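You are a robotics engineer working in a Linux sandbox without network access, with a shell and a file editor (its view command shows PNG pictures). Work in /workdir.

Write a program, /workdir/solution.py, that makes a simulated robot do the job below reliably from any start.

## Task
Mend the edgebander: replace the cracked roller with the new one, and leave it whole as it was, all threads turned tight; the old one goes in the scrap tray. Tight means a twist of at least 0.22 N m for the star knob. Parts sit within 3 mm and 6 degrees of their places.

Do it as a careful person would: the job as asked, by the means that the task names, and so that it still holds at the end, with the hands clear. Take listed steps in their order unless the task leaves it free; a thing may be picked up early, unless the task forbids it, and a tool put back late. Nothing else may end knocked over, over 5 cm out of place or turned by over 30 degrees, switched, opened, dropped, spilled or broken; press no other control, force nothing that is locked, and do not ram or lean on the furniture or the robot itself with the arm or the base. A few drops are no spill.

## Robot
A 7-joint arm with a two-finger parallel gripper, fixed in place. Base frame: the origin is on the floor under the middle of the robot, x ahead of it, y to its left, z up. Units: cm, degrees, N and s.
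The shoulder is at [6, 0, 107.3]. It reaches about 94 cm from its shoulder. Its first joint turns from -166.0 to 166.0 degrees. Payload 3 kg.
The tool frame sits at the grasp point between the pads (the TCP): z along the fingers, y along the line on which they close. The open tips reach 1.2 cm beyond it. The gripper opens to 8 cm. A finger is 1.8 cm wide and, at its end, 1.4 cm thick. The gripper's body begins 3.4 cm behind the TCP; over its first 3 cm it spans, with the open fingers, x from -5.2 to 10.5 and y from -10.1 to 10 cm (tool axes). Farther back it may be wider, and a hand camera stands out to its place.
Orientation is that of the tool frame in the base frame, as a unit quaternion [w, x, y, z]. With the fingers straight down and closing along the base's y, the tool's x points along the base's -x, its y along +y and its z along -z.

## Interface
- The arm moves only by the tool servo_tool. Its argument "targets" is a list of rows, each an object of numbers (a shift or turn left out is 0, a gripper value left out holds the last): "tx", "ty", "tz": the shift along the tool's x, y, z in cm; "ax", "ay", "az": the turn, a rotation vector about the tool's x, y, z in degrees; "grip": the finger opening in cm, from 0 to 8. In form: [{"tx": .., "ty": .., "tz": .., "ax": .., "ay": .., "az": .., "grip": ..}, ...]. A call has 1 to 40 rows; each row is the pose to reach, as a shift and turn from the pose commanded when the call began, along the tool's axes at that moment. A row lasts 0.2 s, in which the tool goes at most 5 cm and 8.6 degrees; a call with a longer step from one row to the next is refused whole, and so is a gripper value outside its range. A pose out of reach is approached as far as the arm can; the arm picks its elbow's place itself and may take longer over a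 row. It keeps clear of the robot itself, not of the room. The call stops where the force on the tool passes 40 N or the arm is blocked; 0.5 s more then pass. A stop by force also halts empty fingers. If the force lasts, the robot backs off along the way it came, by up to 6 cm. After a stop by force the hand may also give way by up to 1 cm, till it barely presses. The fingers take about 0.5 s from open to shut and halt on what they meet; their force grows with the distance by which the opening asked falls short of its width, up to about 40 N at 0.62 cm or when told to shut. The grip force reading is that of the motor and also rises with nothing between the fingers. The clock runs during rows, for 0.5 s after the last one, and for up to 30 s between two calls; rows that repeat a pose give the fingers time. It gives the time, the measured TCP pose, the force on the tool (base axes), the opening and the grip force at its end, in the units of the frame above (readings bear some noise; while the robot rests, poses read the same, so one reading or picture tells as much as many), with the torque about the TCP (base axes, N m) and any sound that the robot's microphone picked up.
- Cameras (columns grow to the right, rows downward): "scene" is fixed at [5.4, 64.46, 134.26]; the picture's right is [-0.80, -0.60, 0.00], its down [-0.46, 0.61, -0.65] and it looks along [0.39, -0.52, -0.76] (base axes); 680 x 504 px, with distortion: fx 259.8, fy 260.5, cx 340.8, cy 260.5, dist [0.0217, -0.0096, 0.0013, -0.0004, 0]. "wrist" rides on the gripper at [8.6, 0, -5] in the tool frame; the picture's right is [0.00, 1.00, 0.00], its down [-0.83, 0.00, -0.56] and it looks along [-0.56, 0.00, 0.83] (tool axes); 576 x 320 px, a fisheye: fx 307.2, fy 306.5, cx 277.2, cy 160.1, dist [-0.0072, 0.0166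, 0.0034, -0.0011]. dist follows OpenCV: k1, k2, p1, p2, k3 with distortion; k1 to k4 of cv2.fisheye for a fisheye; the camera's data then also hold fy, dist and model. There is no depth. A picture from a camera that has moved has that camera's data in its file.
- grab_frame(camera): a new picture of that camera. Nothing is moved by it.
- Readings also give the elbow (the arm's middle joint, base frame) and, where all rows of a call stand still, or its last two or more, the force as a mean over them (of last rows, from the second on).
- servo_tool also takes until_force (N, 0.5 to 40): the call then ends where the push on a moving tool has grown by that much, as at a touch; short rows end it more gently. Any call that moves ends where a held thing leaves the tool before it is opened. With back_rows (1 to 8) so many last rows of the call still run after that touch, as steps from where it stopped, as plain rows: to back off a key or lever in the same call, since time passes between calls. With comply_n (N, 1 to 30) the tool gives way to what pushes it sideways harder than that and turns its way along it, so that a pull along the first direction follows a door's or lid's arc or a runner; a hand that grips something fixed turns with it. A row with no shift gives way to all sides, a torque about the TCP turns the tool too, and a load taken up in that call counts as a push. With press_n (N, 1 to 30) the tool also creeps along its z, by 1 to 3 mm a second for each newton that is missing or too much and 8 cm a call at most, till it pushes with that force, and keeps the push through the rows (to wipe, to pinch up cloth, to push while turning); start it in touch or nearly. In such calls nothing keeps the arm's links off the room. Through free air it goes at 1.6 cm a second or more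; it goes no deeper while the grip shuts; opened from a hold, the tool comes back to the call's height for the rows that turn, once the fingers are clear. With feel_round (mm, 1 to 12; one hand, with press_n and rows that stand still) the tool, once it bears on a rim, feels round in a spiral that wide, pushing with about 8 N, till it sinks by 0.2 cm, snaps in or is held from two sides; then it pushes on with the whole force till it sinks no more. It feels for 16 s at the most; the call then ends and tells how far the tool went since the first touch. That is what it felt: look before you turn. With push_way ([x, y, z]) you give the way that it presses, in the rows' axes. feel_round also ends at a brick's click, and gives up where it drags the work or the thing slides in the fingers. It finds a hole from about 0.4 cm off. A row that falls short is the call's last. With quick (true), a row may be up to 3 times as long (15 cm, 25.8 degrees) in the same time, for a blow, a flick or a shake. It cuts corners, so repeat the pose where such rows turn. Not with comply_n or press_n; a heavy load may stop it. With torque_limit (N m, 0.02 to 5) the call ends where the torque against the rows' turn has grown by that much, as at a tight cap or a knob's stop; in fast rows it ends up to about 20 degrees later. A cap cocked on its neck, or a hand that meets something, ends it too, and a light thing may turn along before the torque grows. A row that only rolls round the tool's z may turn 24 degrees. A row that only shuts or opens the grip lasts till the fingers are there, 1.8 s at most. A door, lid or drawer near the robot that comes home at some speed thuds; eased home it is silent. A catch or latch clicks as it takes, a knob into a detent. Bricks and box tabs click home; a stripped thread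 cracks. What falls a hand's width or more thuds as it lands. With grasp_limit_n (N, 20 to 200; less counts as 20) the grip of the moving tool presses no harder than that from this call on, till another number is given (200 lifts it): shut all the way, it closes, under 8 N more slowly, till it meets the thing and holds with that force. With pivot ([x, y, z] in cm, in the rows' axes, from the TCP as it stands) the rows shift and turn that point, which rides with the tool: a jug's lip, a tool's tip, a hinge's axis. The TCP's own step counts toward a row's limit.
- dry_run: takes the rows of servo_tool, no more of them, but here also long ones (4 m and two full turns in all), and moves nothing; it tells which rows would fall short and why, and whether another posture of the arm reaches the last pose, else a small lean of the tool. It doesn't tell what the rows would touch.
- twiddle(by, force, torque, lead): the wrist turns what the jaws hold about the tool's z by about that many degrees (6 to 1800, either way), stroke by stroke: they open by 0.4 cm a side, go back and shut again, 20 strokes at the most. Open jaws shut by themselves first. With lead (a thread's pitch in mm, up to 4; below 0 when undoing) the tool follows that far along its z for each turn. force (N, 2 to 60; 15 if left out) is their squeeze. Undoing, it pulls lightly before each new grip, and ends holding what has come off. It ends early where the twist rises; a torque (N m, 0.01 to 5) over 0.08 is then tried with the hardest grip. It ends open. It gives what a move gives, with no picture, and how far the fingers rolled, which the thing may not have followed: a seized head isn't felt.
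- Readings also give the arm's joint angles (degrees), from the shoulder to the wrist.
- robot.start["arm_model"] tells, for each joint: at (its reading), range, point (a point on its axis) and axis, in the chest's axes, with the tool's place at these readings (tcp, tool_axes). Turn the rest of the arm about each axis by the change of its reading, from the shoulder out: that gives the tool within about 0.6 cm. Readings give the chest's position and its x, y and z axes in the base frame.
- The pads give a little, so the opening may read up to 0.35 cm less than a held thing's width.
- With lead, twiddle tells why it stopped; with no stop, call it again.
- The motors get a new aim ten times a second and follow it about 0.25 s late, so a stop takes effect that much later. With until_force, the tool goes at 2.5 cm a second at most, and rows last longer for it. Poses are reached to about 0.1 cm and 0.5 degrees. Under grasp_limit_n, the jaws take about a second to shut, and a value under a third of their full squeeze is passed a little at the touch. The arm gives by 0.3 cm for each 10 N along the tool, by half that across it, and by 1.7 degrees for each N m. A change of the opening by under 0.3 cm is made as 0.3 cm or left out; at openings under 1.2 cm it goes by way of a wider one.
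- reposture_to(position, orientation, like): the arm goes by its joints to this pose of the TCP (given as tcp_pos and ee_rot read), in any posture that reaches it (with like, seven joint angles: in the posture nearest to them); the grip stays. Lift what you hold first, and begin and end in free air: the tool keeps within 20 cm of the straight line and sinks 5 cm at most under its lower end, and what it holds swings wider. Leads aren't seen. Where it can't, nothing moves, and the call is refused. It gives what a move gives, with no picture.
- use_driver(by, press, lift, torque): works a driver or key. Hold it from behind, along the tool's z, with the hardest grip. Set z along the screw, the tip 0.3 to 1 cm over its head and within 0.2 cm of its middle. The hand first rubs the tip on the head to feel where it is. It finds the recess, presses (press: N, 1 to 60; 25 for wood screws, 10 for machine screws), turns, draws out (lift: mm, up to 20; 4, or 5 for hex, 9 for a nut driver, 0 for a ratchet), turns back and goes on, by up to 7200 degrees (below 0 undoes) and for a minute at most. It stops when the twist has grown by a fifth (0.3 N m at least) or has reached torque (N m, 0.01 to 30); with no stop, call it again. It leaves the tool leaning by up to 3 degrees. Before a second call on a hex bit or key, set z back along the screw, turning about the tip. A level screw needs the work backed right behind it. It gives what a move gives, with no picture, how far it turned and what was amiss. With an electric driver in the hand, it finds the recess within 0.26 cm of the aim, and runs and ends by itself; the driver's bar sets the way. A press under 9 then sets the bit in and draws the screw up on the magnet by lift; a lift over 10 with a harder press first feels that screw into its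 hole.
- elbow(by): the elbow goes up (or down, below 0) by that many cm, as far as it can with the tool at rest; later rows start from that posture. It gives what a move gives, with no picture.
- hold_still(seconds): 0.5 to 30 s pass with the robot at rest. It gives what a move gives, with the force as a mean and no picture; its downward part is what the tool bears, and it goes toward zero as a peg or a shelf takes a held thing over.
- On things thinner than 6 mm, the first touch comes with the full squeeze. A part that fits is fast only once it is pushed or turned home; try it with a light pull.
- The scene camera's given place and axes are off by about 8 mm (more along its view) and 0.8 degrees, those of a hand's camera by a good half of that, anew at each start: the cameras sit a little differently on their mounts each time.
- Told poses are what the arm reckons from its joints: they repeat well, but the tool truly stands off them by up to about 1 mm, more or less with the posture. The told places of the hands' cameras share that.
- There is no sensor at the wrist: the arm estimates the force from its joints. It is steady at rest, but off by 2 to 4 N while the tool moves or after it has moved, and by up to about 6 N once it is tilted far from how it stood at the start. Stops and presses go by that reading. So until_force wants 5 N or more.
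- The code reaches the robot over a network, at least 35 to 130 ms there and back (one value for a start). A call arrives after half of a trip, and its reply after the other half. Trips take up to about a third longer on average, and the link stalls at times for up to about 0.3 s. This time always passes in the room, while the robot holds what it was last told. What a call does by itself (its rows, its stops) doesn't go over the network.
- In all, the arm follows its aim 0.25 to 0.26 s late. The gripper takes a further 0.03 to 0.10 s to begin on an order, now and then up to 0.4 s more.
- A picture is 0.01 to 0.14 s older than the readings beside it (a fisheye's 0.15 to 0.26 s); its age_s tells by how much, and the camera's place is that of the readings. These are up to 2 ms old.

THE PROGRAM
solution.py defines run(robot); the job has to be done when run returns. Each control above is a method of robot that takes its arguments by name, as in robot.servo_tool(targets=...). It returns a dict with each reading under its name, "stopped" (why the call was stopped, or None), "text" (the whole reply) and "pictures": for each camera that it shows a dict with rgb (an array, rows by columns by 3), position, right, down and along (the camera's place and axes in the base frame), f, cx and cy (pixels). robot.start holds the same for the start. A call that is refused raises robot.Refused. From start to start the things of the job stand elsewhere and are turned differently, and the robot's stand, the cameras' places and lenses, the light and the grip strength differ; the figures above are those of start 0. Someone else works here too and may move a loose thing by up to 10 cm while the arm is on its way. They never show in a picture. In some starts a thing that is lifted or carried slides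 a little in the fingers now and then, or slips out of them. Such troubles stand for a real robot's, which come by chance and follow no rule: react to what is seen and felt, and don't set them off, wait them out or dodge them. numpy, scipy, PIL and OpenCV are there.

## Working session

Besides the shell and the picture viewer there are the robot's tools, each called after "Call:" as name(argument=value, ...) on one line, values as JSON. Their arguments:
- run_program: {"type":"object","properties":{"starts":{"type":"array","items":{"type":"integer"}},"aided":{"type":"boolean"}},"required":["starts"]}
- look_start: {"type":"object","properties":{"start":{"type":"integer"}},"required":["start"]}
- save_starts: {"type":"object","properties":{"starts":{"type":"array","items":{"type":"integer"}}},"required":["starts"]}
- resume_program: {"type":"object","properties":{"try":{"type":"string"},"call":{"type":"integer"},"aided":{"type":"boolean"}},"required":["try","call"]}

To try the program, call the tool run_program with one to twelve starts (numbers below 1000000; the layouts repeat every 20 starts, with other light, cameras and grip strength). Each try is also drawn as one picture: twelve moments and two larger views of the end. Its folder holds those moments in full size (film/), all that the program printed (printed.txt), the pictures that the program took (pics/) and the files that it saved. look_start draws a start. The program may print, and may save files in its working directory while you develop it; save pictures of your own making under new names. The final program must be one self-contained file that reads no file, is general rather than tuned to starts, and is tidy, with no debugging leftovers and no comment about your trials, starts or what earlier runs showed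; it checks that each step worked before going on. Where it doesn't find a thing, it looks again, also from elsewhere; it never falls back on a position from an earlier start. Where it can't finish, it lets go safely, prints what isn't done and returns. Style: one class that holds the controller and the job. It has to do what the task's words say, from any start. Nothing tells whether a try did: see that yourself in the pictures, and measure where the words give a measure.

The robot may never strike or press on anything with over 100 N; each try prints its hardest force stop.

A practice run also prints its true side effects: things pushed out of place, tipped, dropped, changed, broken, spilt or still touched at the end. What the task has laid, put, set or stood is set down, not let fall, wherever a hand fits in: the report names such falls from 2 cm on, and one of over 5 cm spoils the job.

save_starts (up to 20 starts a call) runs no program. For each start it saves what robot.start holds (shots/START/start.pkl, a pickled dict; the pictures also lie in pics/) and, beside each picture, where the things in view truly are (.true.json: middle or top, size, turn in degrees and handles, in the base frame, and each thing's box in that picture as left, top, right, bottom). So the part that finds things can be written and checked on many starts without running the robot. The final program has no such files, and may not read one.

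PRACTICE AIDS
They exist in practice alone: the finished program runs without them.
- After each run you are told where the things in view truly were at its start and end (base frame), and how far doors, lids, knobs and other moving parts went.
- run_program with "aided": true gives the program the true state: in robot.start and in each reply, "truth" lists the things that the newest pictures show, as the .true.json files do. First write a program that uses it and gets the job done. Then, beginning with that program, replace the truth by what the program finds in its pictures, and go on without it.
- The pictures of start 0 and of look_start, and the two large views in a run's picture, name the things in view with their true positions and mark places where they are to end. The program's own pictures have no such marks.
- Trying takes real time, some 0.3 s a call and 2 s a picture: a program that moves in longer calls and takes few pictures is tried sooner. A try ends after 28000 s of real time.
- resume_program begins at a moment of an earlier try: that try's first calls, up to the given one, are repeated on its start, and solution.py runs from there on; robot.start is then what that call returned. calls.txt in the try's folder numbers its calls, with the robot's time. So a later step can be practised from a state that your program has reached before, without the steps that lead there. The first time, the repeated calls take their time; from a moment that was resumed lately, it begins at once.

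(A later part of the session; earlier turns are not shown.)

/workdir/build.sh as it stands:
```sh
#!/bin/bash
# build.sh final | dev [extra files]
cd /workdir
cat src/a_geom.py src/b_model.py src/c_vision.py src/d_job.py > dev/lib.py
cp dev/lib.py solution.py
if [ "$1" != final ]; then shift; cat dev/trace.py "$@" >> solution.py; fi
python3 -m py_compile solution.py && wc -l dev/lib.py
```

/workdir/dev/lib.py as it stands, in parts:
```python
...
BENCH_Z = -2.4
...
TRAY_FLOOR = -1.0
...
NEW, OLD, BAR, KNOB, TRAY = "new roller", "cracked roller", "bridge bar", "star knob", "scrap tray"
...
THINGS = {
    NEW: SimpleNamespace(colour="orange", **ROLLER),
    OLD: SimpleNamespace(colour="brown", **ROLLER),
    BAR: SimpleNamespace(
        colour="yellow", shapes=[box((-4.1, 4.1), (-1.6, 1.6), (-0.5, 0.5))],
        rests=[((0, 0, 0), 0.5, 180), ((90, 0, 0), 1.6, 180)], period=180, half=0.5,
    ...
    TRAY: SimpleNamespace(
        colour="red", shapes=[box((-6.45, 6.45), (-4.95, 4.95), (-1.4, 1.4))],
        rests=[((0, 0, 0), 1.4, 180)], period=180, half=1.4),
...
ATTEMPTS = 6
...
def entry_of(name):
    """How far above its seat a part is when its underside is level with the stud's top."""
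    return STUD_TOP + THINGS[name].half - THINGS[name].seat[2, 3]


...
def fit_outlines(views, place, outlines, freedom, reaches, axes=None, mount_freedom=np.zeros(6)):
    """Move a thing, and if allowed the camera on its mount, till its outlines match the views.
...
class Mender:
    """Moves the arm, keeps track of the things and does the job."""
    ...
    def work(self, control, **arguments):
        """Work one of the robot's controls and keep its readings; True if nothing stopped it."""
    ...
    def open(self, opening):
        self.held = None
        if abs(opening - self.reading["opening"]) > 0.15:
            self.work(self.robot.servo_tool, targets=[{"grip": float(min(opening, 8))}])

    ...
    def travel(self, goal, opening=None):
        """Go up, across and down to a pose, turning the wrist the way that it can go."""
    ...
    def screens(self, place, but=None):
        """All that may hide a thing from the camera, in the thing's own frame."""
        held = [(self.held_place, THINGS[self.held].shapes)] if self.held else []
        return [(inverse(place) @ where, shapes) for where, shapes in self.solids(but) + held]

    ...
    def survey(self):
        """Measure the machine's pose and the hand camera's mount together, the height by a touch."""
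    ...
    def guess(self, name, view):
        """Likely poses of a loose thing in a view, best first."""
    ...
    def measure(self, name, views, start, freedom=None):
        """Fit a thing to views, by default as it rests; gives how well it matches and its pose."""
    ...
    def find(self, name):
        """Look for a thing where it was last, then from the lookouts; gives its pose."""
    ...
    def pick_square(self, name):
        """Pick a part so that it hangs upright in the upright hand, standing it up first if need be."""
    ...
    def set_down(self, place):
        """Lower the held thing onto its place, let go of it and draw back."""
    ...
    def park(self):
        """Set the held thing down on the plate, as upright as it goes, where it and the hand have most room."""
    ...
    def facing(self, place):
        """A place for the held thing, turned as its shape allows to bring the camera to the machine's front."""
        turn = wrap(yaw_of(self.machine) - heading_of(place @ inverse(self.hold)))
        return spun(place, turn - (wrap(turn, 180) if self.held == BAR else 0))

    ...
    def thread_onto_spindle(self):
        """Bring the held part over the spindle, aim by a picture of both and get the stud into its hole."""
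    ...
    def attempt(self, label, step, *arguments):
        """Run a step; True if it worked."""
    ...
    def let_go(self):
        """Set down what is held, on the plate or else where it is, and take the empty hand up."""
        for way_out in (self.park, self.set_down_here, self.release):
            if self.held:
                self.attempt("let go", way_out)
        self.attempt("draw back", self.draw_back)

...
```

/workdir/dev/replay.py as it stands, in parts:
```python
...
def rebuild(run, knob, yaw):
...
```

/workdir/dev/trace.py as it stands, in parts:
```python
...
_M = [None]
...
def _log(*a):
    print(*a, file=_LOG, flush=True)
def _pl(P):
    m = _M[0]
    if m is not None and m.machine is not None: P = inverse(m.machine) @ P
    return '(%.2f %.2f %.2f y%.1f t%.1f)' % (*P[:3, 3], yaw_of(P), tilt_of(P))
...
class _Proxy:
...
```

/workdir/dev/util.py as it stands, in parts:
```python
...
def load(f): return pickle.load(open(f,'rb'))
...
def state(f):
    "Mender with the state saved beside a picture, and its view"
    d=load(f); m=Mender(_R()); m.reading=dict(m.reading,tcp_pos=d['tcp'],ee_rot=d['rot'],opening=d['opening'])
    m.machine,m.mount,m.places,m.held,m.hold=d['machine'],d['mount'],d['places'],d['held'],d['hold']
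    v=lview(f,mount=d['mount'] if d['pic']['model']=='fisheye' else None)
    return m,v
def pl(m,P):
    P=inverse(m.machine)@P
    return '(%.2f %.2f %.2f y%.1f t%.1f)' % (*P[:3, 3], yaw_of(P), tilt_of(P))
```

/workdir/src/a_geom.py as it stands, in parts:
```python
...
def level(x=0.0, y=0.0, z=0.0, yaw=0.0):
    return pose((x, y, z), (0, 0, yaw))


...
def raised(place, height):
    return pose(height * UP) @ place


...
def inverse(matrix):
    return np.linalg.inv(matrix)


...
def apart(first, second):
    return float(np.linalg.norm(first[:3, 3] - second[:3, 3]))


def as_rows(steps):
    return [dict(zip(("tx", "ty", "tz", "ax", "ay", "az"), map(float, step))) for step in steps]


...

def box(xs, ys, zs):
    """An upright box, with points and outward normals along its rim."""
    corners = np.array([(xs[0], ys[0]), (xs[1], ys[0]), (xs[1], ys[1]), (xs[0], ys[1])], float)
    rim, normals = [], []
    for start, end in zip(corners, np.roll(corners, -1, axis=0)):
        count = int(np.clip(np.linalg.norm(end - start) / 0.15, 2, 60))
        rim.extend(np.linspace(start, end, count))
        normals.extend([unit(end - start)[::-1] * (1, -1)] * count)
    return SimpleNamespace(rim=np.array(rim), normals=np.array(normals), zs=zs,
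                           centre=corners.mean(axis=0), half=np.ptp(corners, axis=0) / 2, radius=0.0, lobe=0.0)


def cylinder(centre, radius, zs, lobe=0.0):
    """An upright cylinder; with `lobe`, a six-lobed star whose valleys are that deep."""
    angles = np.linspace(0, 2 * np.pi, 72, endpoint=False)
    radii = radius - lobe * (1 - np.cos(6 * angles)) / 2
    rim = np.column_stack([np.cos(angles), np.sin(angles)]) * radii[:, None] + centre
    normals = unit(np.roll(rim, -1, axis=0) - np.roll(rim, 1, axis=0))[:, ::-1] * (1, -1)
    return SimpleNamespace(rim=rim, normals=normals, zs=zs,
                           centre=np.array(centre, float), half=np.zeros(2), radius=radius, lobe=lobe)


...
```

View /tmp/a.png

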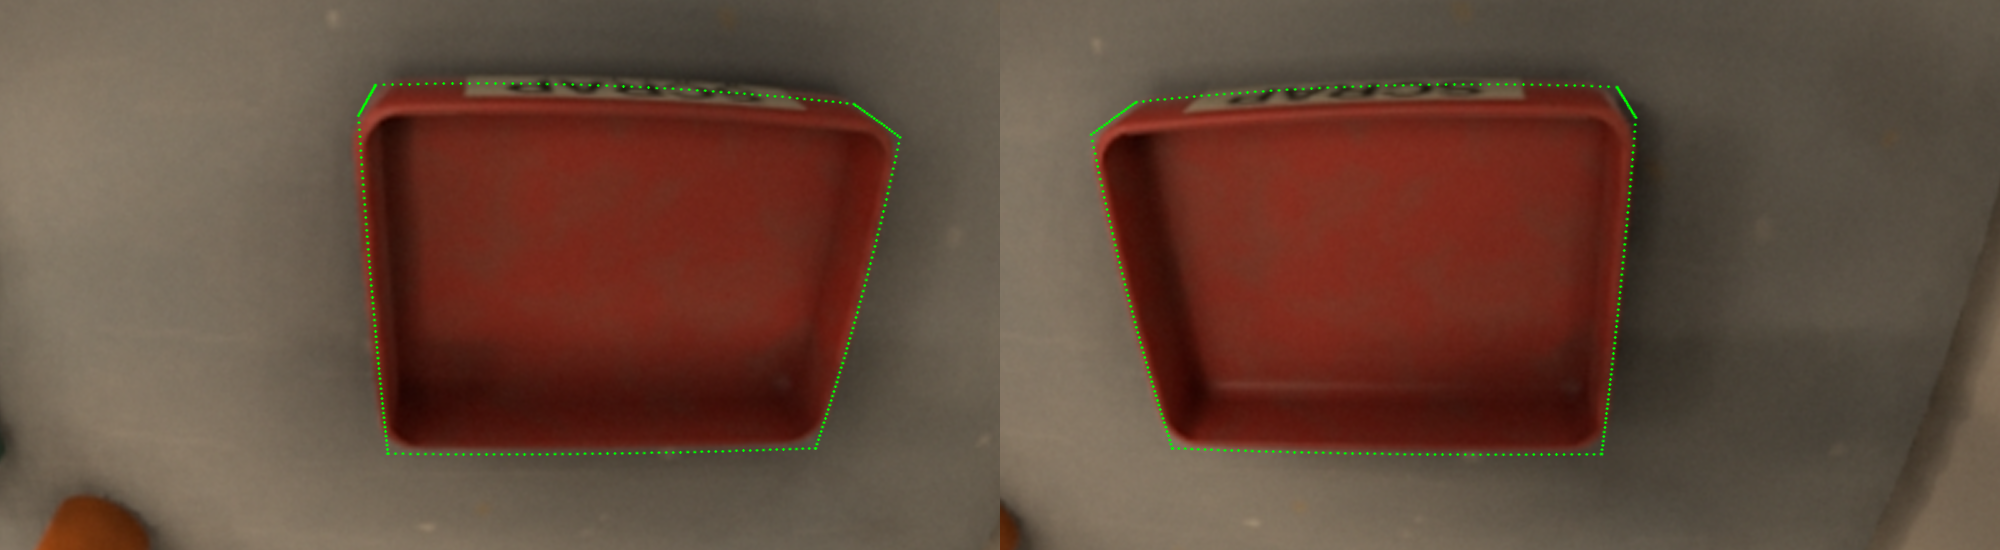

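```bash
cd /workdir && python3 - <<'EOF'
p="src/a_geom.py"; s=open(p).read()
a=s[s.index("def box(xs, ys, zs):"):s.index("def cylinder(")]
b='''def box(xs, ys, zs, radius=0.0):
    """An upright box with corners of that radius, as points and outward normals along its rim."""
    centre, half = np.mean([xs, ys], axis=1), np.ptp([xs, ys], axis=1) / 2 - radius
    corners = centre + half * np.array([(1, -1), (1, 1), (-1, 1), (-1, -1)])
    core, angles = [], []
    for side, (start, end) in enumerate(zip(corners, np.roll(corners, -1, axis=0))):
        count = int(np.clip(np.linalg.norm(end - start) / 0.15, 2, 60))
        bend = np.arange(1, 8) / 8 if radius else []
        core += [*np.linspace(start, end, count), *[end] * len(bend)]
        angles += [side] * count + [side + share for share in bend]
    normals = np.column_stack([function(np.array(angles) * np.pi / 2) for function in (np.cos, np.sin)])
    return SimpleNamespace(rim=core + radius * normals, normals=normals, zs=zs,
                           centre=centre, half=half, radius=radius, lobe=0.0)


'''
open(p,"w").write(s.replace(a,b))
EOF
./build.sh final >/dev/null; cd dev; cat > /tmp/tray.py <<'EOF'
import sys; sys.path.insert(0,'/workdir/dev')
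from util import *
from multiprocessing import Pool
data=[]
for run in sorted(glob.glob('/workdir/runs/017_start*')+glob.glob('/workdir/runs/025_start*')):
    k=0
    for f in sorted(glob.glob(run+'/p0*.pkl'))[10:]:
        d=load(f)
        t=[t for t in d.get('truth') or [] if t['name']=='scrap tray']
        if not t or d['pic']['model']!='fisheye' or d['held']: continue
        c=np.array(t[0]['centre'],float)
        if np.linalg.norm(np.array(d['tcp'])[:2]-c[:2])<5.5 and d['tcp'][2]<89:
            data.append((f,level(*c,t[0]['yaw']))); k+=1
            if k==2: break
print(len(data), t)
V=[(state(f),P) for f,P in data]
def score(par):
    hx,hy,r,inset,top=par
    sh=[box((-hx,hx),(-hy,hy),(-1.4,top),r)] if inset==0 else [box((-hx,hx),(-hy,hy),(top-0.3,top),r),box((-hx+inset,hx-inset),(-hy+inset,hy-inset),(-1.4,top-0.3),r)]
    out=[];err=[]
    for (m,v),P in V:
        Q,_,mt=fit_outlines([v],P,[(np.eye(4),sh,'red',m.screens(P,TRAY))],[1,1,.03,0,0,10],(5,3))
        out.append(mt); err.append(apart(P,Q))
    return par,np.round([np.min(out),np.median(out),np.median(err),np.max(err)],2)
if __name__=='__main__':
    with Pool(8) as p:
        R=p.map(score,eval(sys.argv[1]))
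    for r in sorted(R,key=lambda r:-r[1][1])[:14]: print(*r)
EOF
nproc; time python3 /tmp/tray.py "[(6.45,4.95,0,0,1.4)]+[(hx,hx-1.5,r,i,1.4) for hx in (6.4,6.5,6.6) for r in (0.7,1.0,1.3) for i in (0,0.15,0.3)]"
```

```text
2
40 [{'name': 'scrap tray', 'centre': [14.1, 62.2, 75.4], 'size': [13.0, 10.0, 2.8], 'yaw': -45.0, 'tilt': 0, 'foot_top_z': [74.0, 76.8]}]
(6.5, 5.0, 1.0, 0.3, 1.4) [0.73 0.81 0.08 0.24]
(6.5, 5.0, 0.7, 0.3, 1.4) [0.69 0.79 0.09 0.24]
(6.5, 5.0, 1.3, 0.3, 1.4) [0.69 0.78 0.09 0.24]
(6.5, 5.0, 1.0, 0, 1.4) [0.71 0.77 0.08 0.2 ]
(6.5, 5.0, 1.0, 0.15, 1.4) [0.7  0.77 0.08 0.2 ]
(6.5, 5.0, 0.7, 0.15, 1.4) [0.66 0.75 0.09 0.2 ]
(6.4, 4.9, 0.7, 0.3, 1.4) [0.51 0.73 0.14 0.37]
(6.5, 5.0, 1.3, 0.15, 1.4) [0.67 0.73 0.08 0.2 ]
(6.4, 4.9, 0.7, 0.15, 1.4) [0.56 0.72 0.14 0.3 ]
(6.5, 5.0, 0.7, 0, 1.4) [0.61 0.72 0.1  0.25]
(6.5, 5.0, 1.3, 0, 1.4) [0.62 0.72 0.09 0.2 ]
(6.4, 4.9, 0.7, 0, 1.4) [0.54 0.71 0.12 0.26]
(6.4, 4.9, 1.0, 0.3, 1.4) [0.48 0.71 0.15 0.37]
(6.4, 4.9, 1.0, 0.15, 1.4) [0.51 0.68 0.13 0.29]
real	0m56.679s
user	1m49.814s
sys	0m0.595s
```

```bash
cd /workdir && python3 - <<'EOF'
def sub(path, pairs):
    s = open(path).read()
    for a, b in pairs:
        assert s.count(a) == 1, (path, a, s.count(a))
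        s = s.replace(a, b)
    open(path, "w").write(s)
sub("src/a_geom.py", [("shapes=[box((-6.45, 6.45), (-4.95, 4.95), (-1.4, 1.4))]", "shapes=[box((-6.5, 6.5), (-5.0, 5.0), (-1.4, 1.4), radius=1.0)]")])
EOF
cat > dev/campaign.py <<'EOF'


# ================= development only: drop campaign =================
_C = dict(armed=None, counts={KNOB: 3, BAR: 5, OLD: 2, NEW: 2})
_rows0 = Mender.rows
def _rows(self, steps, **options):
    steps = np.asarray(steps, float)
    if _C['armed'] is not None and self.held:
        way = np.linalg.norm(steps[:, :2] if self.held != NEW else steps[:, :3], axis=1)
        if way[-1] > 0.5 or self.held == NEW:
            if way[-1] < _C['armed'] and len(steps) > 2 and (self.held in (NEW, OLD)):
                _C['armed'] -= way[-1]
            else:
                k = min(int(np.searchsorted(way, _C['armed'])), len(steps) - 1)
                _C['armed'] = None
                rows = as_rows(steps[:k + 2])
                rows[k]['grip'] = self.reading['opening'] + 0.7
                self.reading = self.robot.servo_tool(targets=rows, **options)
                _log('INJECT slip of', self.held, _pl(self.held_place))
                return self.work(self.robot.servo_tool, targets=[{'grip': 0}])
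    return _rows0(self, steps, **options)
Mender.rows = _rows
def _recover(m, name):
    for n in range(ATTEMPTS - 1):
        if m.attempt('x', m.pick_square, name):
            return n + 1
        m.let_go()
    return 0
def _campaign(m, name, rng):
    if not _recover(m, name): return
    for _ in range(_C['counts'][name]):
        def drop():
            if name == NEW:
                m.set_down(m.facing(m.machine @ level(rng.uniform(-14, 8), rng.uniform(23, 30), BENCH_Z + 2.1)))
                m.pick_square(NEW)
                _C['armed'] = rng.uniform(2, 16)
                m.thread_onto_spindle()
            else:
                m.travel(raised(m.facing(m.machine @ THINGS[name].seat), entry_of(name) + 1.0) @ inverse(m.hold))
                _C['armed'] = rng.uniform(0, 1) ** 1.5 * {KNOB: 10, BAR: 6, OLD: 10}[name]
                if name == OLD: m.travel(raised(m.facing(m.places[TRAY]), 5) @ inverse(m.hold))
                else: m.park()
        m.attempt('drop', drop); _C['armed'] = None
        m.let_go()
        t = m.reading['time_s']; n = _recover(m, name)
        _log('RESULT', name, n, 'in %.0f s' % (m.reading['time_s'] - t))
        if not n: return
    if name == OLD:
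        m.attempt('x', lambda: m.set_down(m.facing(raised(m.places[TRAY], TRAY_FLOOR + 2.1))))
    m.let_go()
def run(robot):
    global print
    print = lambda *a: None
    m = Mender(_Proxy(robot)); _M[0] = m
    rng = np.random.default_rng(int(robot.start['pictures']['scene']['rgb'].astype(np.int64).sum()))
    m.survey(); m.find(NEW); m.find(TRAY)
    for name in (KNOB, BAR, OLD, NEW):
        _campaign(m, name, rng)
EOF
cat > dev/results.py <<'EOF'
import sys,glob,re
tot={}
for f in sorted(glob.glob('/workdir/runs/%s_start*/log.txt'%sys.argv[1])):
    cur=None
    for l in open(f):
        if l.startswith('INJECT slip of'):
            name=l[15:l.index(' (')]; cur=dict(name=name,at=l[l.index('('):].strip(),land=None,sb=[],hard=0,pic=None)
        if cur is None: continue
        key={'new roller':'roller'}.get(cur['name'],cur['name'])
        m=re.search(r'pic (\d+) .*TRUE %s (\[.*?\] y\S+ t\S+)'%key,l)
        if m and cur['land'] is None: cur['land']=re.sub(r' +',' ',m.group(2)); cur['pic']=m.group(1)
        if 'SETBACK' in l and 'slipped' not in l: cur['sb'].append({'too close':'drag','nowhere':'unseen','get through':'blocked','no room':'noroom','missed':'missed','no longer':'moved','stuck':'stuck','not stand':'nostand','reach':'reach','':l.split(':',1)[1].strip()[:30]}[next(k for k in('too close','nowhere','get through','no room','missed','no longer','stuck','not stand','reach','') if k in l)])
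        if 'passed its limit' in l: cur['hard']+=1
        if l.startswith('RESULT'):
            n=int(l.split(' in ')[0].split()[-1]); t=tot.setdefault(cur['name'],[0,0]); t[0]+=n>0; t[1]+=1
            if n!=1 or cur['hard'] or len(sys.argv)>2: print(f.split('/')[-2][9:],cur['name'].split()[-1 if 'roller' not in cur['name'] else 0],re.sub(r' y.*','',cur['at']),'-> p%s'%cur['pic'],cur['land'],'OK%d'%n if n else 'FAIL',' '.join(cur['sb']),'HARD%d'%cur['hard'] if cur['hard'] else '')
            cur=None
print(tot)
EOF
./build.sh dev dev/campaign.py; cd dev; python3 - <<'EOF'
from replay import *
m,view=rebuild('027_start230',(45.7,44.3),45)
for pair in (('050_wrist','052_wrist'),('080_wrist','083_wrist')):
    vs=[view(n) for n in pair]
    for v in vs:
        for p in m.guess(TRAY,v)[:2]:
            mt,P=m.measure(TRAY,vs,p); print('  ',round(mt,2),pl(m,P))
EOF
```

```text
1160 dev/lib.py
machine [45.67 44.25 76.43] 0.92 [ 0.29 -0.55 -1.11]
   0.37 (0.69 40.11 -1.05 y89.7 t0.0)
   0.38 (0.69 40.11 -1.05 y89.8 t0.0)
   0.46 (0.81 40.09 -1.02 y89.8 t0.0)
   0.49 (0.86 40.09 -1.03 y90.1 t0.0)
Traceback (most recent call last):
  File "<stdin>", line 7, in <module>
  File "<stdin>", line 4, in sub
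AssertionError: ('src/a_geom.py', 'shapes=[box((-6.45, 6.45), (-4.95, 4.95), (-1.4, 1.4))]', 0)
```

Call:
run_program(starts=[180,181,182,183,186,187,188,193], aided=true)

```text
start 180: the program crashed; ended at 0 s after 0 calls; force stops 0; side effects: none; picture: runs/028_start180/film.png
truly, at the start (base frame, cm): roller middle [14.8, 56.3, 76.1], turned -36.0 degrees; bridge bar middle [40.4, 46.0, 81.6], turned -45.0 degrees; star knob middle [38.6, 44.3, 83.2], turned -45.0 degrees; cracked roller middle [38.6, 44.3, 78.9], turned -45.0 degrees; scrap top [21.0, 65.1, 74.4], turned 125.0 degrees; screw foot middle [48.3, 24.5, 75.6], turned -45.0 degrees; screw foot middle [54.3, 30.5, 75.6], turned -45.0 degrees; leg socket middle [54.2, 18.6, 75.7], turned -51.0 degrees
truly, at the end (base frame, cm): roller middle [14.8, 56.3, 76.1], turned -36.0 degrees; bridge bar middle [40.4, 46.0, 81.6], turned -45.0 degrees; star knob middle [38.6, 44.3, 83.2], turned -45.0 degrees; cracked roller middle [38.6, 44.3, 78.9], turned -45.0 degrees; scrap top [21.0, 65.1, 74.4], turned 125.0 degrees; screw foot middle [48.3, 24.5, 75.6], turned -45.0 degrees; screw foot middle [54.3, 30.5, 75.6], turned -45.0 degrees; leg socket middle [54.2, 18.6, 75.7], turned -51.0 degrees
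Traceback (most recent call last):
  File "solution.py", line 1308, in run
    m.survey(); m.find(NEW); m.find(TRAY)
    ~~~~~~~~^^
  File "solution.py", line 1226, in g
    if post is None: _log('%s %s' % (name, _fmt(a)))
                     ~~~~^^^^^^^^^^^^^^^^^^^^^^^^^^^
  File "solution.py", line 1169, in _log
    print(*a, file=_LOG, flush=True)
    ~~~~~^^^^^^^^^^^^^^^^^^^^^^^^^^^
TypeError: run.<locals>.<lambda>() got an unexpected keyword argument 'file'

start 181: the program crashed; ended at 0 s after 0 calls; force stops 0; side effects: none; picture: runs/028_start181/film.png
truly, at the start (base frame, cm): roller middle [12.5, 42.8, 76.1], turned -105.0 degrees; bridge bar middle [36.8, 35.4, 81.6], turned -45.0 degrees; star knob middle [35.1, 33.7, 83.2], turned -45.0 degrees; cracked roller middle [35.1, 33.7, 78.9], turned -45.0 degrees; scrap top [7.1, 62.2, 74.4], turned -45.0 degrees; screw foot middle [50.8, 19.9, 75.6], turned -45.0 degrees; screw foot middle [56.8, 26.0, 75.6], turned -45.0 degrees; screw foot middle [44.8, 13.9, 75.6], turned -45.0 degrees; leg socket middle [56.7, 14.0, 75.7], turned -47.0 degrees; screw foot middle [62.8, 32.0, 75.6], turned -45.0 degrees; leg socket middle [62.7, 20.0, 75.7], turned -43.0 degrees; leg socket middle [50.7, 8.0, 75.7], turned -51.0 degrees; leg socket middle [68.7, 26.0, 75.7], turned -39.0 degrees
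truly, at the end (base frame, cm): roller middle [12.5, 42.8, 76.1], turned -105.0 degrees; bridge bar middle [36.8, 35.4, 81.6], turned -45.0 degrees; star knob middle [35.1, 33.7, 83.2], turned -45.0 degrees; cracked roller middle [35.1, 33.7, 78.9], turned -45.0 degrees; scrap top [7.1, 62.2, 74.4], turned -45.0 degrees; screw foot middle [50.8, 19.9, 75.6], turned -45.0 degrees; screw foot middle [56.8, 26.0, 75.6], turned -45.0 degrees; screw foot middle [44.8, 13.9, 75.6], turned -45.0 degrees; leg socket middle [56.7, 14.0, 75.7], turned -47.0 degrees; screw foot middle [62.8, 32.0, 75.6], turned -45.0 degrees; leg socket middle [62.7, 20.0, 75.7], turned -43.0 degrees; leg socket middle [50.7, 8.0, 75.7], turned -51.0 degrees; leg socket middle [68.7, 26.0, 75.7], turned -39.0 degrees
Traceback (most recent call last):
  File "solution.py", line 1308, in run
    m.survey(); m.find(NEW); m.find(TRAY)
    ~~~~~~~~^^
  File "solution.py", line 1226, in g
    if post is None: _log('%s %s' % (name, _fmt(a)))
                     ~~~~^^^^^^^^^^^^^^^^^^^^^^^^^^^
  File "solution.py", line 1169, in _log
    print(*a, file=_LOG, flush=True)
    ~~~~~^^^^^^^^^^^^^^^^^^^^^^^^^^^
TypeError: run.<locals>.<lambda>() got an unexpected keyword argument 'file'

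start 182: the program crashed; ended at 0 s after 0 calls; force stops 0; side effects: none; picture: runs/028_start182/film.png
truly, at the start (base frame, cm): roller middle [26.0, 51.9, 76.1], turned 153.0 degrees; bridge bar middle [47.4, 39.0, 81.6], turned -45.0 degrees; star knob middle [45.7, 37.2, 83.2], turned -45.0 degrees; cracked roller middle [45.7, 37.2, 78.9], turned -45.0 degrees; scrap top [17.7, 65.8, 74.4], turned -45.0 degrees; edgebander leaflet middle [59.2, 61.2, 87.3], turned -56.0 degrees; screw foot middle [61.4, 23.5, 75.6], turned -45.0 degrees; screw foot middle [55.4, 17.5, 75.6], turned -45.0 degrees; scrap tray middle [17.7, 65.8, 75.4], turned -45.0 degrees; screw foot middle [67.4, 29.5, 75.6], turned -45.0 degrees
truly, at the end (base frame, cm): roller middle [26.0, 51.9, 76.1], turned 153.0 degrees; bridge bar middle [47.4, 39.0, 81.6], turned -45.0 degrees; star knob middle [45.7, 37.2, 83.2], turned -45.0 degrees; cracked roller middle [45.7, 37.2, 78.9], turned -45.0 degrees; scrap top [17.7, 65.8, 74.4], turned -45.0 degrees; edgebander leaflet middle [59.2, 61.2, 87.3], turned -56.0 degrees; screw foot middle [61.4, 23.5, 75.6], turned -45.0 degrees; screw foot middle [55.4, 17.5, 75.6], turned -45.0 degrees; scrap tray middle [17.7, 65.8, 75.4], turned -45.0 degrees; screw foot middle [67.4, 29.5, 75.6], turned -45.0 degrees
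Traceback (most recent call last):
  File "solution.py", line 1308, in run
    m.survey(); m.find(NEW); m.find(TRAY)
    ~~~~~~~~^^
  File "solution.py", line 1226, in g
    if post is None: _log('%s %s' % (name, _fmt(a)))
                     ~~~~^^^^^^^^^^^^^^^^^^^^^^^^^^^
  File "solution.py", line 1169, in _log
    print(*a, file=_LOG, flush=True)
    ~~~~~^^^^^^^^^^^^^^^^^^^^^^^^^^^
TypeError: run.<locals>.<lambda>() got an unexpected keyword argument 'file'

start 183: the program crashed; ended at 0 s after 0 calls; force stops 0; side effects: none; picture: runs/028_start183/film.png
truly, at the start (base frame, cm): roller middle [14.6, 43.3, 76.1], turned -104.0 degrees; bridge bar middle [40.4, 39.0, 81.6], turned -45.0 degrees; star knob middle [38.6, 37.2, 83.2], turned -45.0 degrees; cracked roller middle [38.6, 37.2, 78.9], turned -45.0 degrees; scrap top [12.7, 56.7, 74.4], turned -124.0 degrees; scrap tray middle [12.7, 56.7, 75.4], turned -124.0 degrees
truly, at the end (base frame, cm): roller middle [14.6, 43.3, 76.1], turned -104.0 degrees; bridge bar middle [40.4, 39.0, 81.6], turned -45.0 degrees; star knob middle [38.6, 37.2, 83.2], turned -45.0 degrees; cracked roller middle [38.6, 37.2, 78.9], turned -45.0 degrees; scrap top [12.7, 56.7, 74.4], turned -124.0 degrees; scrap tray middle [12.7, 56.7, 75.4], turned -124.0 degrees
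Traceback (most recent call last):
  File "solution.py", line 1308, in run
    m.survey(); m.find(NEW); m.find(TRAY)
    ~~~~~~~~^^
  File "solution.py", line 1226, in g
    if post is None: _log('%s %s' % (name, _fmt(a)))
                     ~~~~^^^^^^^^^^^^^^^^^^^^^^^^^^^
  File "solution.py", line 1169, in _log
    print(*a, file=_LOG, flush=True)
    ~~~~~^^^^^^^^^^^^^^^^^^^^^^^^^^^
TypeError: run.<locals>.<lambda>() got an unexpected keyword argument 'file'

start 186: the program crashed; ended at 0 s after 0 calls; force stops 0; side effects: none; picture: runs/028_start186/film.png
truly, at the start (base frame, cm): roller middle [23.1, 58.7, 76.1], turned -168.0 degrees; bridge bar middle [43.9, 42.5, 81.6], turned -45.0 degrees; star knob middle [42.1, 40.7, 83.2], turned -45.0 degrees; cracked roller middle [42.1, 40.7, 78.9], turned -45.0 degrees; scrap top [14.1, 69.3, 74.4], turned -45.0 degrees; screw foot middle [51.8, 21.0, 75.6], turned -45.0 degrees; screw foot middle [57.8, 27.0, 75.6], turned -45.0 degrees; screw foot middle [63.9, 33.0, 75.6], turned -45.0 degrees; leg socket middle [57.8, 15.1, 75.7], turned -51.0 degrees; leg socket middle [63.8, 21.1, 75.7], turned -47.0 degrees; screw foot middle [69.9, 39.0, 75.6], turned -45.0 degrees; leg socket middle [69.8, 27.1, 75.7], turned -43.0 degrees
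truly, at the end (base frame, cm): roller middle [23.1, 58.7, 76.1], turned -168.0 degrees; bridge bar middle [43.9, 42.5, 81.6], turned -45.0 degrees; star knob middle [42.1, 40.7, 83.2], turned -45.0 degrees; cracked roller middle [42.1, 40.7, 78.9], turned -45.0 degrees; scrap top [14.1, 69.3, 74.4], turned -45.0 degrees; screw foot middle [51.8, 21.0, 75.6], turned -45.0 degrees; screw foot middle [57.8, 27.0, 75.6], turned -45.0 degrees; screw foot middle [63.9, 33.0, 75.6], turned -45.0 degrees; leg socket middle [57.8, 15.1, 75.7], turned -51.0 degrees; leg socket middle [63.8, 21.1, 75.7], turned -47.0 degrees; screw foot middle [69.9, 39.0, 75.6], turned -45.0 degrees; leg socket middle [69.8, 27.1, 75.7], turned -43.0 degrees
Traceback (most recent call last):
  File "solution.py", line 1308, in run
    m.survey(); m.find(NEW); m.find(TRAY)
    ~~~~~~~~^^
  File "solution.py", line 1226, in g
    if post is None: _log('%s %s' % (name, _fmt(a)))
                     ~~~~^^^^^^^^^^^^^^^^^^^^^^^^^^^
  File "solution.py", line 1169, in _log
    print(*a, file=_LOG, flush=True)
    ~~~~~^^^^^^^^^^^^^^^^^^^^^^^^^^^
TypeError: run.<locals>.<lambda>() got an unexpected keyword argument 'file'

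start 187: the program crashed; ended at 0 s after 0 calls; force stops 0; side effects: none; picture: runs/028_start187/film.png
truly, at the start (base frame, cm): roller middle [29.4, 49.7, 76.1], turned -14.0 degrees; bridge bar middle [51.0, 35.4, 81.6], turned -45.0 degrees; star knob middle [49.2, 33.7, 83.2], turned -45.0 degrees; cracked roller middle [49.2, 33.7, 78.9], turned -45.0 degrees; scrap top [21.2, 62.2, 74.4], turned -45.0 degrees; edgebander leaflet middle [55.5, 59.0, 87.3], turned -43.0 degrees; screw foot middle [58.9, 13.9, 75.6], turned -45.0 degrees
truly, at the end (base frame, cm): roller middle [29.4, 49.7, 76.1], turned -14.0 degrees; bridge bar middle [51.0, 35.4, 81.6], turned -45.0 degrees; star knob middle [49.2, 33.7, 83.2], turned -45.0 degrees; cracked roller middle [49.2, 33.7, 78.9], turned -45.0 degrees; scrap top [21.2, 62.2, 74.4], turned -45.0 degrees; edgebander leaflet middle [55.5, 59.0, 87.3], turned -43.0 degrees; screw foot middle [58.9, 13.9, 75.6], turned -45.0 degrees
Traceback (most recent call last):
  File "solution.py", line 1308, in run
    m.survey(); m.find(NEW); m.find(TRAY)
    ~~~~~~~~^^
  File "solution.py", line 1226, in g
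    if post is None: _log('%s %s' % (name, _fmt(a)))
                     ~~~~^^^^^^^^^^^^^^^^^^^^^^^^^^^
  File "solution.py", line 1169, in _log
    print(*a, file=_LOG, flush=True)
    ~~~~~^^^^^^^^^^^^^^^^^^^^^^^^^^^
TypeError: run.<locals>.<lambda>() got an unexpected keyword argument 'file'

start 188: the program crashed; ended at 0 s after 0 calls; force stops 0; side effects: none; picture: runs/028_start188/film.png
truly, at the start (base frame, cm): roller middle [60.2, 17.1, 76.1], turned 44.0 degrees; bridge bar middle [66.1, -11.0, 81.6], turned -90.0 degrees; star knob middle [63.6, -11.0, 83.2], turned -90.0 degrees; cracked roller middle [63.6, -11.0, 78.9], turned -90.0 degrees; scrap top [64.0, 29.0, 74.4], turned -90.0 degrees; screw foot middle [56.5, -31.8, 75.6], turned -90.0 degrees; screw foot middle [65.0, -31.8, 75.6], turned -90.0 degrees
truly, at the end (base frame, cm): roller middle [60.2, 17.1, 76.1], turned 44.0 degrees; bridge bar middle [66.1, -11.0, 81.6], turned -90.0 degrees; star knob middle [63.6, -11.0, 83.2], turned -90.0 degrees; cracked roller middle [63.6, -11.0, 78.9], turned -90.0 degrees; scrap top [64.0, 29.0, 74.4], turned -90.0 degrees; screw foot middle [56.5, -31.8, 75.6], turned -90.0 degrees; screw foot middle [65.0, -31.8, 75.6], turned -90.0 degrees
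Traceback (most recent call last):
  File "solution.py", line 1308, in run
    m.survey(); m.find(NEW); m.find(TRAY)
    ~~~~~~~~^^
  File "solution.py", line 1226, in g
    if post is None: _log('%s %s' % (name, _fmt(a)))
                     ~~~~^^^^^^^^^^^^^^^^^^^^^^^^^^^
  File "solution.py", line 1169, in _log
    print(*a, file=_LOG, flush=True)
    ~~~~~^^^^^^^^^^^^^^^^^^^^^^^^^^^
TypeError: run.<locals>.<lambda>() got an unexpected keyword argument 'file'

start 193: the program crashed; ended at 0 s after 0 calls; force stops 0; side effects: none; picture: runs/028_start193/film.png
truly, at the start (base frame, cm): roller middle [19.8, 46.5, 76.1], turned 120.0 degrees; bridge bar middle [47.4, 39.0, 81.6], turned -45.0 degrees; star knob middle [45.7, 37.2, 83.2], turned -45.0 degrees; cracked roller middle [45.7, 37.2, 78.9], turned -45.0 degrees; scrap top [17.7, 65.8, 74.4], turned -45.0 degrees; scrap tray middle [17.7, 65.8, 75.4], turned -45.0 degrees
truly, at the end (base frame, cm): roller middle [19.8, 46.5, 76.1], turned 120.0 degrees; bridge bar middle [47.4, 39.0, 81.6], turned -45.0 degrees; star knob middle [45.7, 37.2, 83.2], turned -45.0 degrees; cracked roller middle [45.7, 37.2, 78.9], turned -45.0 degrees; scrap top [17.7, 65.8, 74.4], turned -45.0 degrees; scrap tray middle [17.7, 65.8, 75.4], turned -45.0 degrees
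Traceback (most recent call last):
  File "solution.py", line 1308, in run
    m.survey(); m.find(NEW); m.find(TRAY)
    ~~~~~~~~^^
  File "solution.py", line 1226, in g
    if post is None: _log('%s %s' % (name, _fmt(a)))
                     ~~~~^^^^^^^^^^^^^^^^^^^^^^^^^^^
  File "solution.py", line 1169, in _log
    print(*a, file=_LOG, flush=True)
    ~~~~~^^^^^^^^^^^^^^^^^^^^^^^^^^^
TypeError: run.<locals>.<lambda>() got an unexpected keyword argument 'file'
```

```bash
cd /workdir && sed -i 's/shapes=\[box((-6.45, 6.45), (-4.95, 4.95), (-1.4, 1.4))\]/shapes=[box((-6.5, 6.5), (-5.0, 5.0), (-1.4, 1.4), radius=1.0)]/' src/b_model.py && grep -n 'radius=1.0' src/b_model.py && python3 - <<'EOF'
s=open('dev/campaign.py').read()
s=s.replace("""    global print
    print = lambda *a: None
""","""    import sys, os
    sys.stdout = open(os.devnull, 'w')
""")
open('dev/campaign.py','w').write(s)
EOF
./build.sh dev dev/campaign.py; cd dev; python3 - <<'EOF'
from replay import *
m,view=rebuild('027_start230',(45.7,44.3),45)
for pair in (('050_wrist','052_wrist'),('080_wrist','083_wrist')):
    vs=[view(n) for n in pair]
    for v in vs:
        for p in m.guess(TRAY,v)[:2]:
            mt,P=m.measure(TRAY,vs,p); print('  ',round(mt,2),pl(m,P))
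EOF
```

```text
47:        colour="red", shapes=[box((-6.5, 6.5), (-5.0, 5.0), (-1.4, 1.4), radius=1.0)],
1160 dev/lib.py
machine [45.67 44.25 76.43] 0.92 [ 0.29 -0.55 -1.11]
   0.65 (0.43 40.05 -1.04 y90.2 t0.0)
   0.65 (0.43 40.05 -1.04 y90.2 t0.0)
   0.68 (0.37 40.06 -1.05 y90.0 t0.0)
   0.67 (0.37 40.06 -1.05 y90.0 t0.0)
```

Call:
run_program(starts=[180,181,182,183,186,187,188,193], aided=true)

```text
start 180: the program ran to its end; ended at 3064 s after 12221 calls; force stops 2, the hardest at 40 N; side effects: lg foot tipped; lg foot was pushed out of place; eb roller old was dropped, not set down; picture: runs/029_start180/film.png
truly, at the start (base frame, cm): roller middle [14.8, 56.3, 76.1], turned -36.0 degrees; bridge bar middle [40.4, 46.0, 81.6], turned -45.0 degrees; star knob middle [38.6, 44.3, 83.2], turned -45.0 degrees; cracked roller middle [38.6, 44.3, 78.9], turned -45.0 degrees; scrap top [21.0, 65.1, 74.4], turned 125.0 degrees; screw foot middle [48.3, 24.5, 75.6], turned -45.0 degrees; screw foot middle [54.3, 30.5, 75.6], turned -45.0 degrees; leg socket middle [54.2, 18.6, 75.7], turned -51.0 degrees
truly, at the end (base frame, cm): roller middle [28.6, 45.7, 78.5], turned -33.0 degrees; bridge bar middle [38.1, 51.2, 76.9], turned 138.0 degrees; star knob middle [40.4, 32.3, 77.5], turned -41.0 degrees; cracked roller middle [25.9, 36.5, 76.1], turned -42.0 degrees; scrap top [21.0, 65.2, 74.4], turned 125.0 degrees; scrap tray middle [21.0, 65.2, 75.4], turned 125.0 degrees; screw foot middle [48.3, 24.5, 75.6], turned -45.0 degrees; screw foot middle [54.7, 29.5, 76.1], turned -62.0 degrees; edgebander leaflet middle [48.4, 73.8, 87.3], turned -27.0 degrees; screw foot middle [60.3, 36.6, 75.6], turned -45.0 degrees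; leg socket middle [54.2, 18.6, 75.7], turned -51.0 degrees; screw foot middle [66.3, 42.6, 75.6], turned -45.0 degrees; leg socket middle [60.2, 24.6, 75.7], turned -47.0 degrees; leg socket middle [66.3, 30.6, 75.7], turned -43.0 degrees

start 181: the program ran to its end; ended at 1783 s after 988 calls; force stops 0; side effects: none; picture: runs/029_start181/film.png
truly, at the start (base frame, cm): roller middle [12.5, 42.8, 76.1], turned -105.0 degrees; bridge bar middle [36.8, 35.4, 81.6], turned -45.0 degrees; star knob middle [35.1, 33.7, 83.2], turned -45.0 degrees; cracked roller middle [35.1, 33.7, 78.9], turned -45.0 degrees; scrap top [7.1, 62.2, 74.4], turned -45.0 degrees; screw foot middle [50.8, 19.9, 75.6], turned -45.0 degrees; screw foot middle [56.8, 26.0, 75.6], turned -45.0 degrees; screw foot middle [44.8, 13.9, 75.6], turned -45.0 degrees; leg socket middle [56.7, 14.0, 75.7], turned -47.0 degrees; screw foot middle [62.8, 32.0, 75.6], turned -45.0 degrees; leg socket middle [62.7, 20.0, 75.7], turned -43.0 degrees; leg socket middle [50.7, 8.0, 75.7], turned -51.0 degrees; leg socket middle [68.7, 26.0, 75.7], turned -39.0 degrees
truly, at the end (base frame, cm): roller middle [37.3, 22.5, 78.5], turned -135.0 degrees; bridge bar middle [31.2, 35.1, 78.0], turned -38.0 degrees; star knob middle [41.6, 5.8, 75.1], turned -163.0 degrees; cracked roller middle [30.3, 39.5, 79.7], turned 54.0 degrees; scrap top [7.1, 62.2, 74.4], turned -45.0 degrees; screw foot middle [45.4, 13.6, 75.6], turned -37.0 degrees; screw foot middle [50.8, 19.9, 75.6], turned -45.0 degrees; screw foot middle [56.8, 26.0, 75.6], turned -45.0 degrees; leg socket middle [50.7, 8.0, 75.7], turned -51.0 degrees; leg socket middle [56.7, 14.0, 75.7], turned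 -47.0 degrees; leg socket middle [62.7, 20.0, 75.7], turned -43.0 degrees; screw foot middle [62.8, 32.0, 75.6], turned -45.0 degrees; leg socket middle [68.7, 26.0, 75.7], turned -39.0 degrees; cupboard floor middle [75.0, 2.2, 74.9], turned -45.0 degrees

start 182: the program ran to its end; ended at 1733 s after 1129 calls; force stops 0; side effects: eb roller on the floor; eb roller old was dropped, not set down; picture: runs/029_start182/film.png
truly, at the start (base frame, cm): roller middle [26.0, 51.9, 76.1], turned 153.0 degrees; bridge bar middle [47.4, 39.0, 81.6], turned -45.0 degrees; star knob middle [45.7, 37.2, 83.2], turned -45.0 degrees; cracked roller middle [45.7, 37.2, 78.9], turned -45.0 degrees; scrap top [17.7, 65.8, 74.4], turned -45.0 degrees; edgebander leaflet middle [59.2, 61.2, 87.3], turned -56.0 degrees; screw foot middle [61.4, 23.5, 75.6], turned -45.0 degrees; screw foot middle [55.4, 17.5, 75.6], turned -45.0 degrees; scrap tray middle [17.7, 65.8, 75.4], turned -45.0 degrees; screw foot middle [67.4, 29.5, 75.6], turned -45.0 degrees
truly, at the end (base frame, cm): bridge bar middle [37.8, 45.1, 78.4], turned -161.0 degrees; star knob middle [48.0, 26.0, 77.5], turned -135.0 degrees; cracked roller middle [45.0, 43.1, 78.5], turned -93.0 degrees; scrap top [17.7, 65.8, 74.4], turned -45.0 degrees; screw foot middle [56.6, 16.8, 75.6], turned -46.0 degrees

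start 183: the program ran to its end; ended at 1855 s after 1038 calls; force stops 0; side effects: lg foot was pushed out of place; eb roller old was dropped, not set down; picture: runs/029_start183/film.png
truly, at the start (base frame, cm): roller middle [14.6, 43.3, 76.1], turned -104.0 degrees; bridge bar middle [40.4, 39.0, 81.6], turned -45.0 degrees; star knob middle [38.6, 37.2, 83.2], turned -45.0 degrees; cracked roller middle [38.6, 37.2, 78.9], turned -45.0 degrees; scrap top [12.7, 56.7, 74.4], turned -124.0 degrees; scrap tray middle [12.7, 56.7, 75.4], turned -124.0 degrees
truly, at the end (base frame, cm): roller middle [41.0, 26.2, 78.5], turned -105.0 degrees; bridge bar middle [54.1, 25.7, 74.5], turned 21.0 degrees; star knob middle [49.8, 21.9, 75.1], turned -14.0 degrees; cracked roller middle [37.7, 41.5, 78.5], turned -79.0 degrees; scrap top [12.7, 56.7, 74.4], turned -124.0 degrees; screw foot middle [48.4, 17.3, 75.6], turned -47.0 degrees; screw foot middle [55.8, 17.7, 75.6], turned -38.0 degrees; screw foot middle [60.3, 29.5, 75.6], turned -45.0 degrees; leg socket middle [54.2, 11.5, 75.7], turned -51.0 degrees; leg socket middle [60.7, 17.1, 75.7], turned -33.0 degrees; leg socket middle [66.3, 23.5, 75.7], turned -43.0 degrees; screw foot middle [66.3, 35.5, 75.6], turned -45.0 degrees; leg socket middle [72.3, 29.6, 75.7], turned -39.0 degrees; scrap tray middle [12.7, 56.7, 75.4], turned -124.0 degrees; edgebander leaflet middle [47.9, 69.7, 87.3], turned -39.0 degrees; cupboard floor middle [78.5, 5.7, 74.9], turned -45.0 degrees

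start 186: the program ran to its end; ended at 2084 s after 1148 calls; force stops 0; side effects: eb knob on the floor; picture: runs/029_start186/film.png
truly, at the start (base frame, cm): roller middle [23.1, 58.7, 76.1], turned -168.0 degrees; bridge bar middle [43.9, 42.5, 81.6], turned -45.0 degrees; star knob middle [42.1, 40.7, 83.2], turned -45.0 degrees; cracked roller middle [42.1, 40.7, 78.9], turned -45.0 degrees; scrap top [14.1, 69.3, 74.4], turned -45.0 degrees; screw foot middle [51.8, 21.0, 75.6], turned -45.0 degrees; screw foot middle [57.8, 27.0, 75.6], turned -45.0 degrees; screw foot middle [63.9, 33.0, 75.6], turned -45.0 degrees; leg socket middle [57.8, 15.1, 75.7], turned -51.0 degrees; leg socket middle [63.8, 21.1, 75.7], turned -47.0 degrees; screw foot middle [69.9, 39.0, 75.6], turned -45.0 degrees; leg socket middle [69.8, 27.1, 75.7], turned -43.0 degrees
truly, at the end (base frame, cm): roller middle [44.5, 29.7, 78.5], turned -162.0 degrees; bridge bar middle [46.1, 40.5, 76.9], turned -44.0 degrees; star knob middle [27.7, 27.0, 1.1], turned 179.0 degrees; cracked roller middle [14.1, 69.3, 76.5], turned 172.0 degrees; scrap top [14.1, 69.3, 74.4], turned -45.0 degrees; screw foot middle [51.8, 21.0, 75.6], turned -45.0 degrees; screw foot middle [57.8, 27.0, 75.6], turned -45.0 degrees; screw foot middle [63.9, 33.0, 75.6], turned -45.0 degrees; leg socket middle [57.8, 15.1, 75.7], turned -51.0 degrees; leg socket middle [63.8, 21.1, 75.7], turned -47.0 degrees; leg socket middle [69.8, 27.1, 75.7], turned -43.0 degrees; screw foot middle [69.9, 39.0, 75.6], turned -45.0 degrees; leg socket middle [75.8, 33.1, 75.7], turned -39.0 degrees; cupboard floor middle [82.1, 9.2, 74.9], turned -45.0 degrees

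start 187: the program ran to its end; ended at 1662 s after 1489 calls; force stops 1, the hardest at 40 N; side effects: eb roller old was dropped, not set down; picture: runs/029_start187/film.png
truly, at the start (base frame, cm): roller middle [29.4, 49.7, 76.1], turned -14.0 degrees; bridge bar middle [51.0, 35.4, 81.6], turned -45.0 degrees; star knob middle [49.2, 33.7, 83.2], turned -45.0 degrees; cracked roller middle [49.2, 33.7, 78.9], turned -45.0 degrees; scrap top [21.2, 62.2, 74.4], turned -45.0 degrees; edgebander leaflet middle [55.5, 59.0, 87.3], turned -43.0 degrees; screw foot middle [58.9, 13.9, 75.6], turned -45.0 degrees
truly, at the end (base frame, cm): roller middle [51.6, 22.6, 78.5], turned -94.0 degrees; bridge bar middle [54.4, 32.2, 78.0], turned -156.0 degrees; star knob middle [64.5, 17.1, 75.5], turned 37.0 degrees; cracked roller middle [53.8, 44.8, 76.8], turned -38.0 degrees; scrap top [21.2, 62.2, 74.4], turned -45.0 degrees; screw foot middle [58.6, 13.5, 75.6], turned -51.0 degrees; screw foot middle [68.0, 19.6, 75.6], turned -70.0 degrees; screw foot middle [70.9, 26.0, 75.6], turned -45.0 degrees; leg socket middle [64.8, 8.0, 75.7], turned -51.0 degrees; leg socket middle [70.9, 14.0, 75.7], turned -47.0 degrees; leg socket middle [76.9, 20.0, 75.7], turned -43.0 degrees; screw foot middle [76.9, 32.0, 75.6], turned -45.0 degrees; leg socket middle [82.9, 26.0, 75.7], turned -39.0 degrees; edgebander leaflet middle [55.6, 59.3, 87.3], turned -43.0 degrees; cupboard floor middle [89.1, 2.2, 74.9], turned -45.0 degrees

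start 188: the program ran to its end; ended at 1844 s after 1039 calls; force stops 2, the hardest at 40 N; side effects: none; picture: runs/029_start188/film.png
truly, at the start (base frame, cm): roller middle [60.2, 17.1, 76.1], turned 44.0 degrees; bridge bar middle [66.1, -11.0, 81.6], turned -90.0 degrees; star knob middle [63.6, -11.0, 83.2], turned -90.0 degrees; cracked roller middle [63.6, -11.0, 78.9], turned -90.0 degrees; scrap top [64.0, 29.0, 74.4], turned -90.0 degrees; screw foot middle [56.5, -31.8, 75.6], turned -90.0 degrees; screw foot middle [65.0, -31.8, 75.6], turned -90.0 degrees
truly, at the end (base frame, cm): roller middle [57.5, -3.1, 78.5], turned 45.0 degrees; bridge bar middle [60.8, -13.5, 78.0], turned 162.0 degrees; star knob middle [58.9, -32.0, 75.1], turned 87.0 degrees; cracked roller middle [68.4, -7.6, 78.5], turned -57.0 degrees; scrap top [64.0, 29.0, 74.4], turned -90.0 degrees; screw foot middle [55.1, -31.9, 75.6], turned -88.0 degrees; screw foot middle [65.0, -31.9, 75.6], turned -90.0 degrees; screw foot middle [73.5, -31.8, 75.6], turned -90.0 degrees; scrap tray middle [64.0, 29.0, 75.4], turned -90.0 degrees; leg socket middle [56.5, -40.2, 75.7], turned -96.0 degrees; screw foot middle [82.0, -31.8, 75.6], turned -90.0 degrees; leg socket middle [65.0, -40.2, 75.7], turned -92.0 degrees; leg socket middle [73.5, -40.2, 75.7], turned -88.0 degrees

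start 193: the program ran to its end; ended at 1606 s after 871 calls; force stops 1, the hardest at 40 N; side effects: eb knob on the floor; picture: runs/029_start193/film.png
truly, at the start (base frame, cm): roller middle [19.8, 46.5, 76.1], turned 120.0 degrees; bridge bar middle [47.4, 39.0, 81.6], turned -45.0 degrees; star knob middle [45.7, 37.2, 83.2], turned -45.0 degrees; cracked roller middle [45.7, 37.2, 78.9], turned -45.0 degrees; scrap top [17.7, 65.8, 74.4], turned -45.0 degrees; scrap tray middle [17.7, 65.8, 75.4], turned -45.0 degrees
truly, at the end (base frame, cm): roller middle [48.0, 26.0, 78.5], turned 119.0 degrees; bridge bar middle [45.9, 43.1, 77.1], turned -83.0 degrees; star knob middle [-19.0, 55.4, 1.1], turned -132.0 degrees; cracked roller middle [17.6, 65.8, 76.5], turned 15.0 degrees; scrap top [17.7, 65.8, 74.4], turned -45.0 degrees; screw foot middle [55.4, 17.5, 75.6], turned -45.0 degrees; screw foot middle [61.4, 23.5, 75.6], turned -45.0 degrees; screw foot middle [67.4, 29.5, 75.6], turned -45.0 degrees; leg socket middle [61.3, 11.6, 75.7], turned -51.0 degrees; leg socket middle [67.3, 17.6, 75.7], turned -47.0 degrees; leg socket middle [73.3, 23.6, 75.7], turned -43.0 degrees; screw foot middle [73.4, 35.5, 75.6], turned -45.0 degrees; leg socket middle [79.3, 29.6, 75.7], turned -39.0 degrees; edgebander leaflet middle [55.2, 67.9, 87.3], turned -39.0 degrees; cupboard floor middle [85.6, 5.7, 74.9], turned -45.0 degrees
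```

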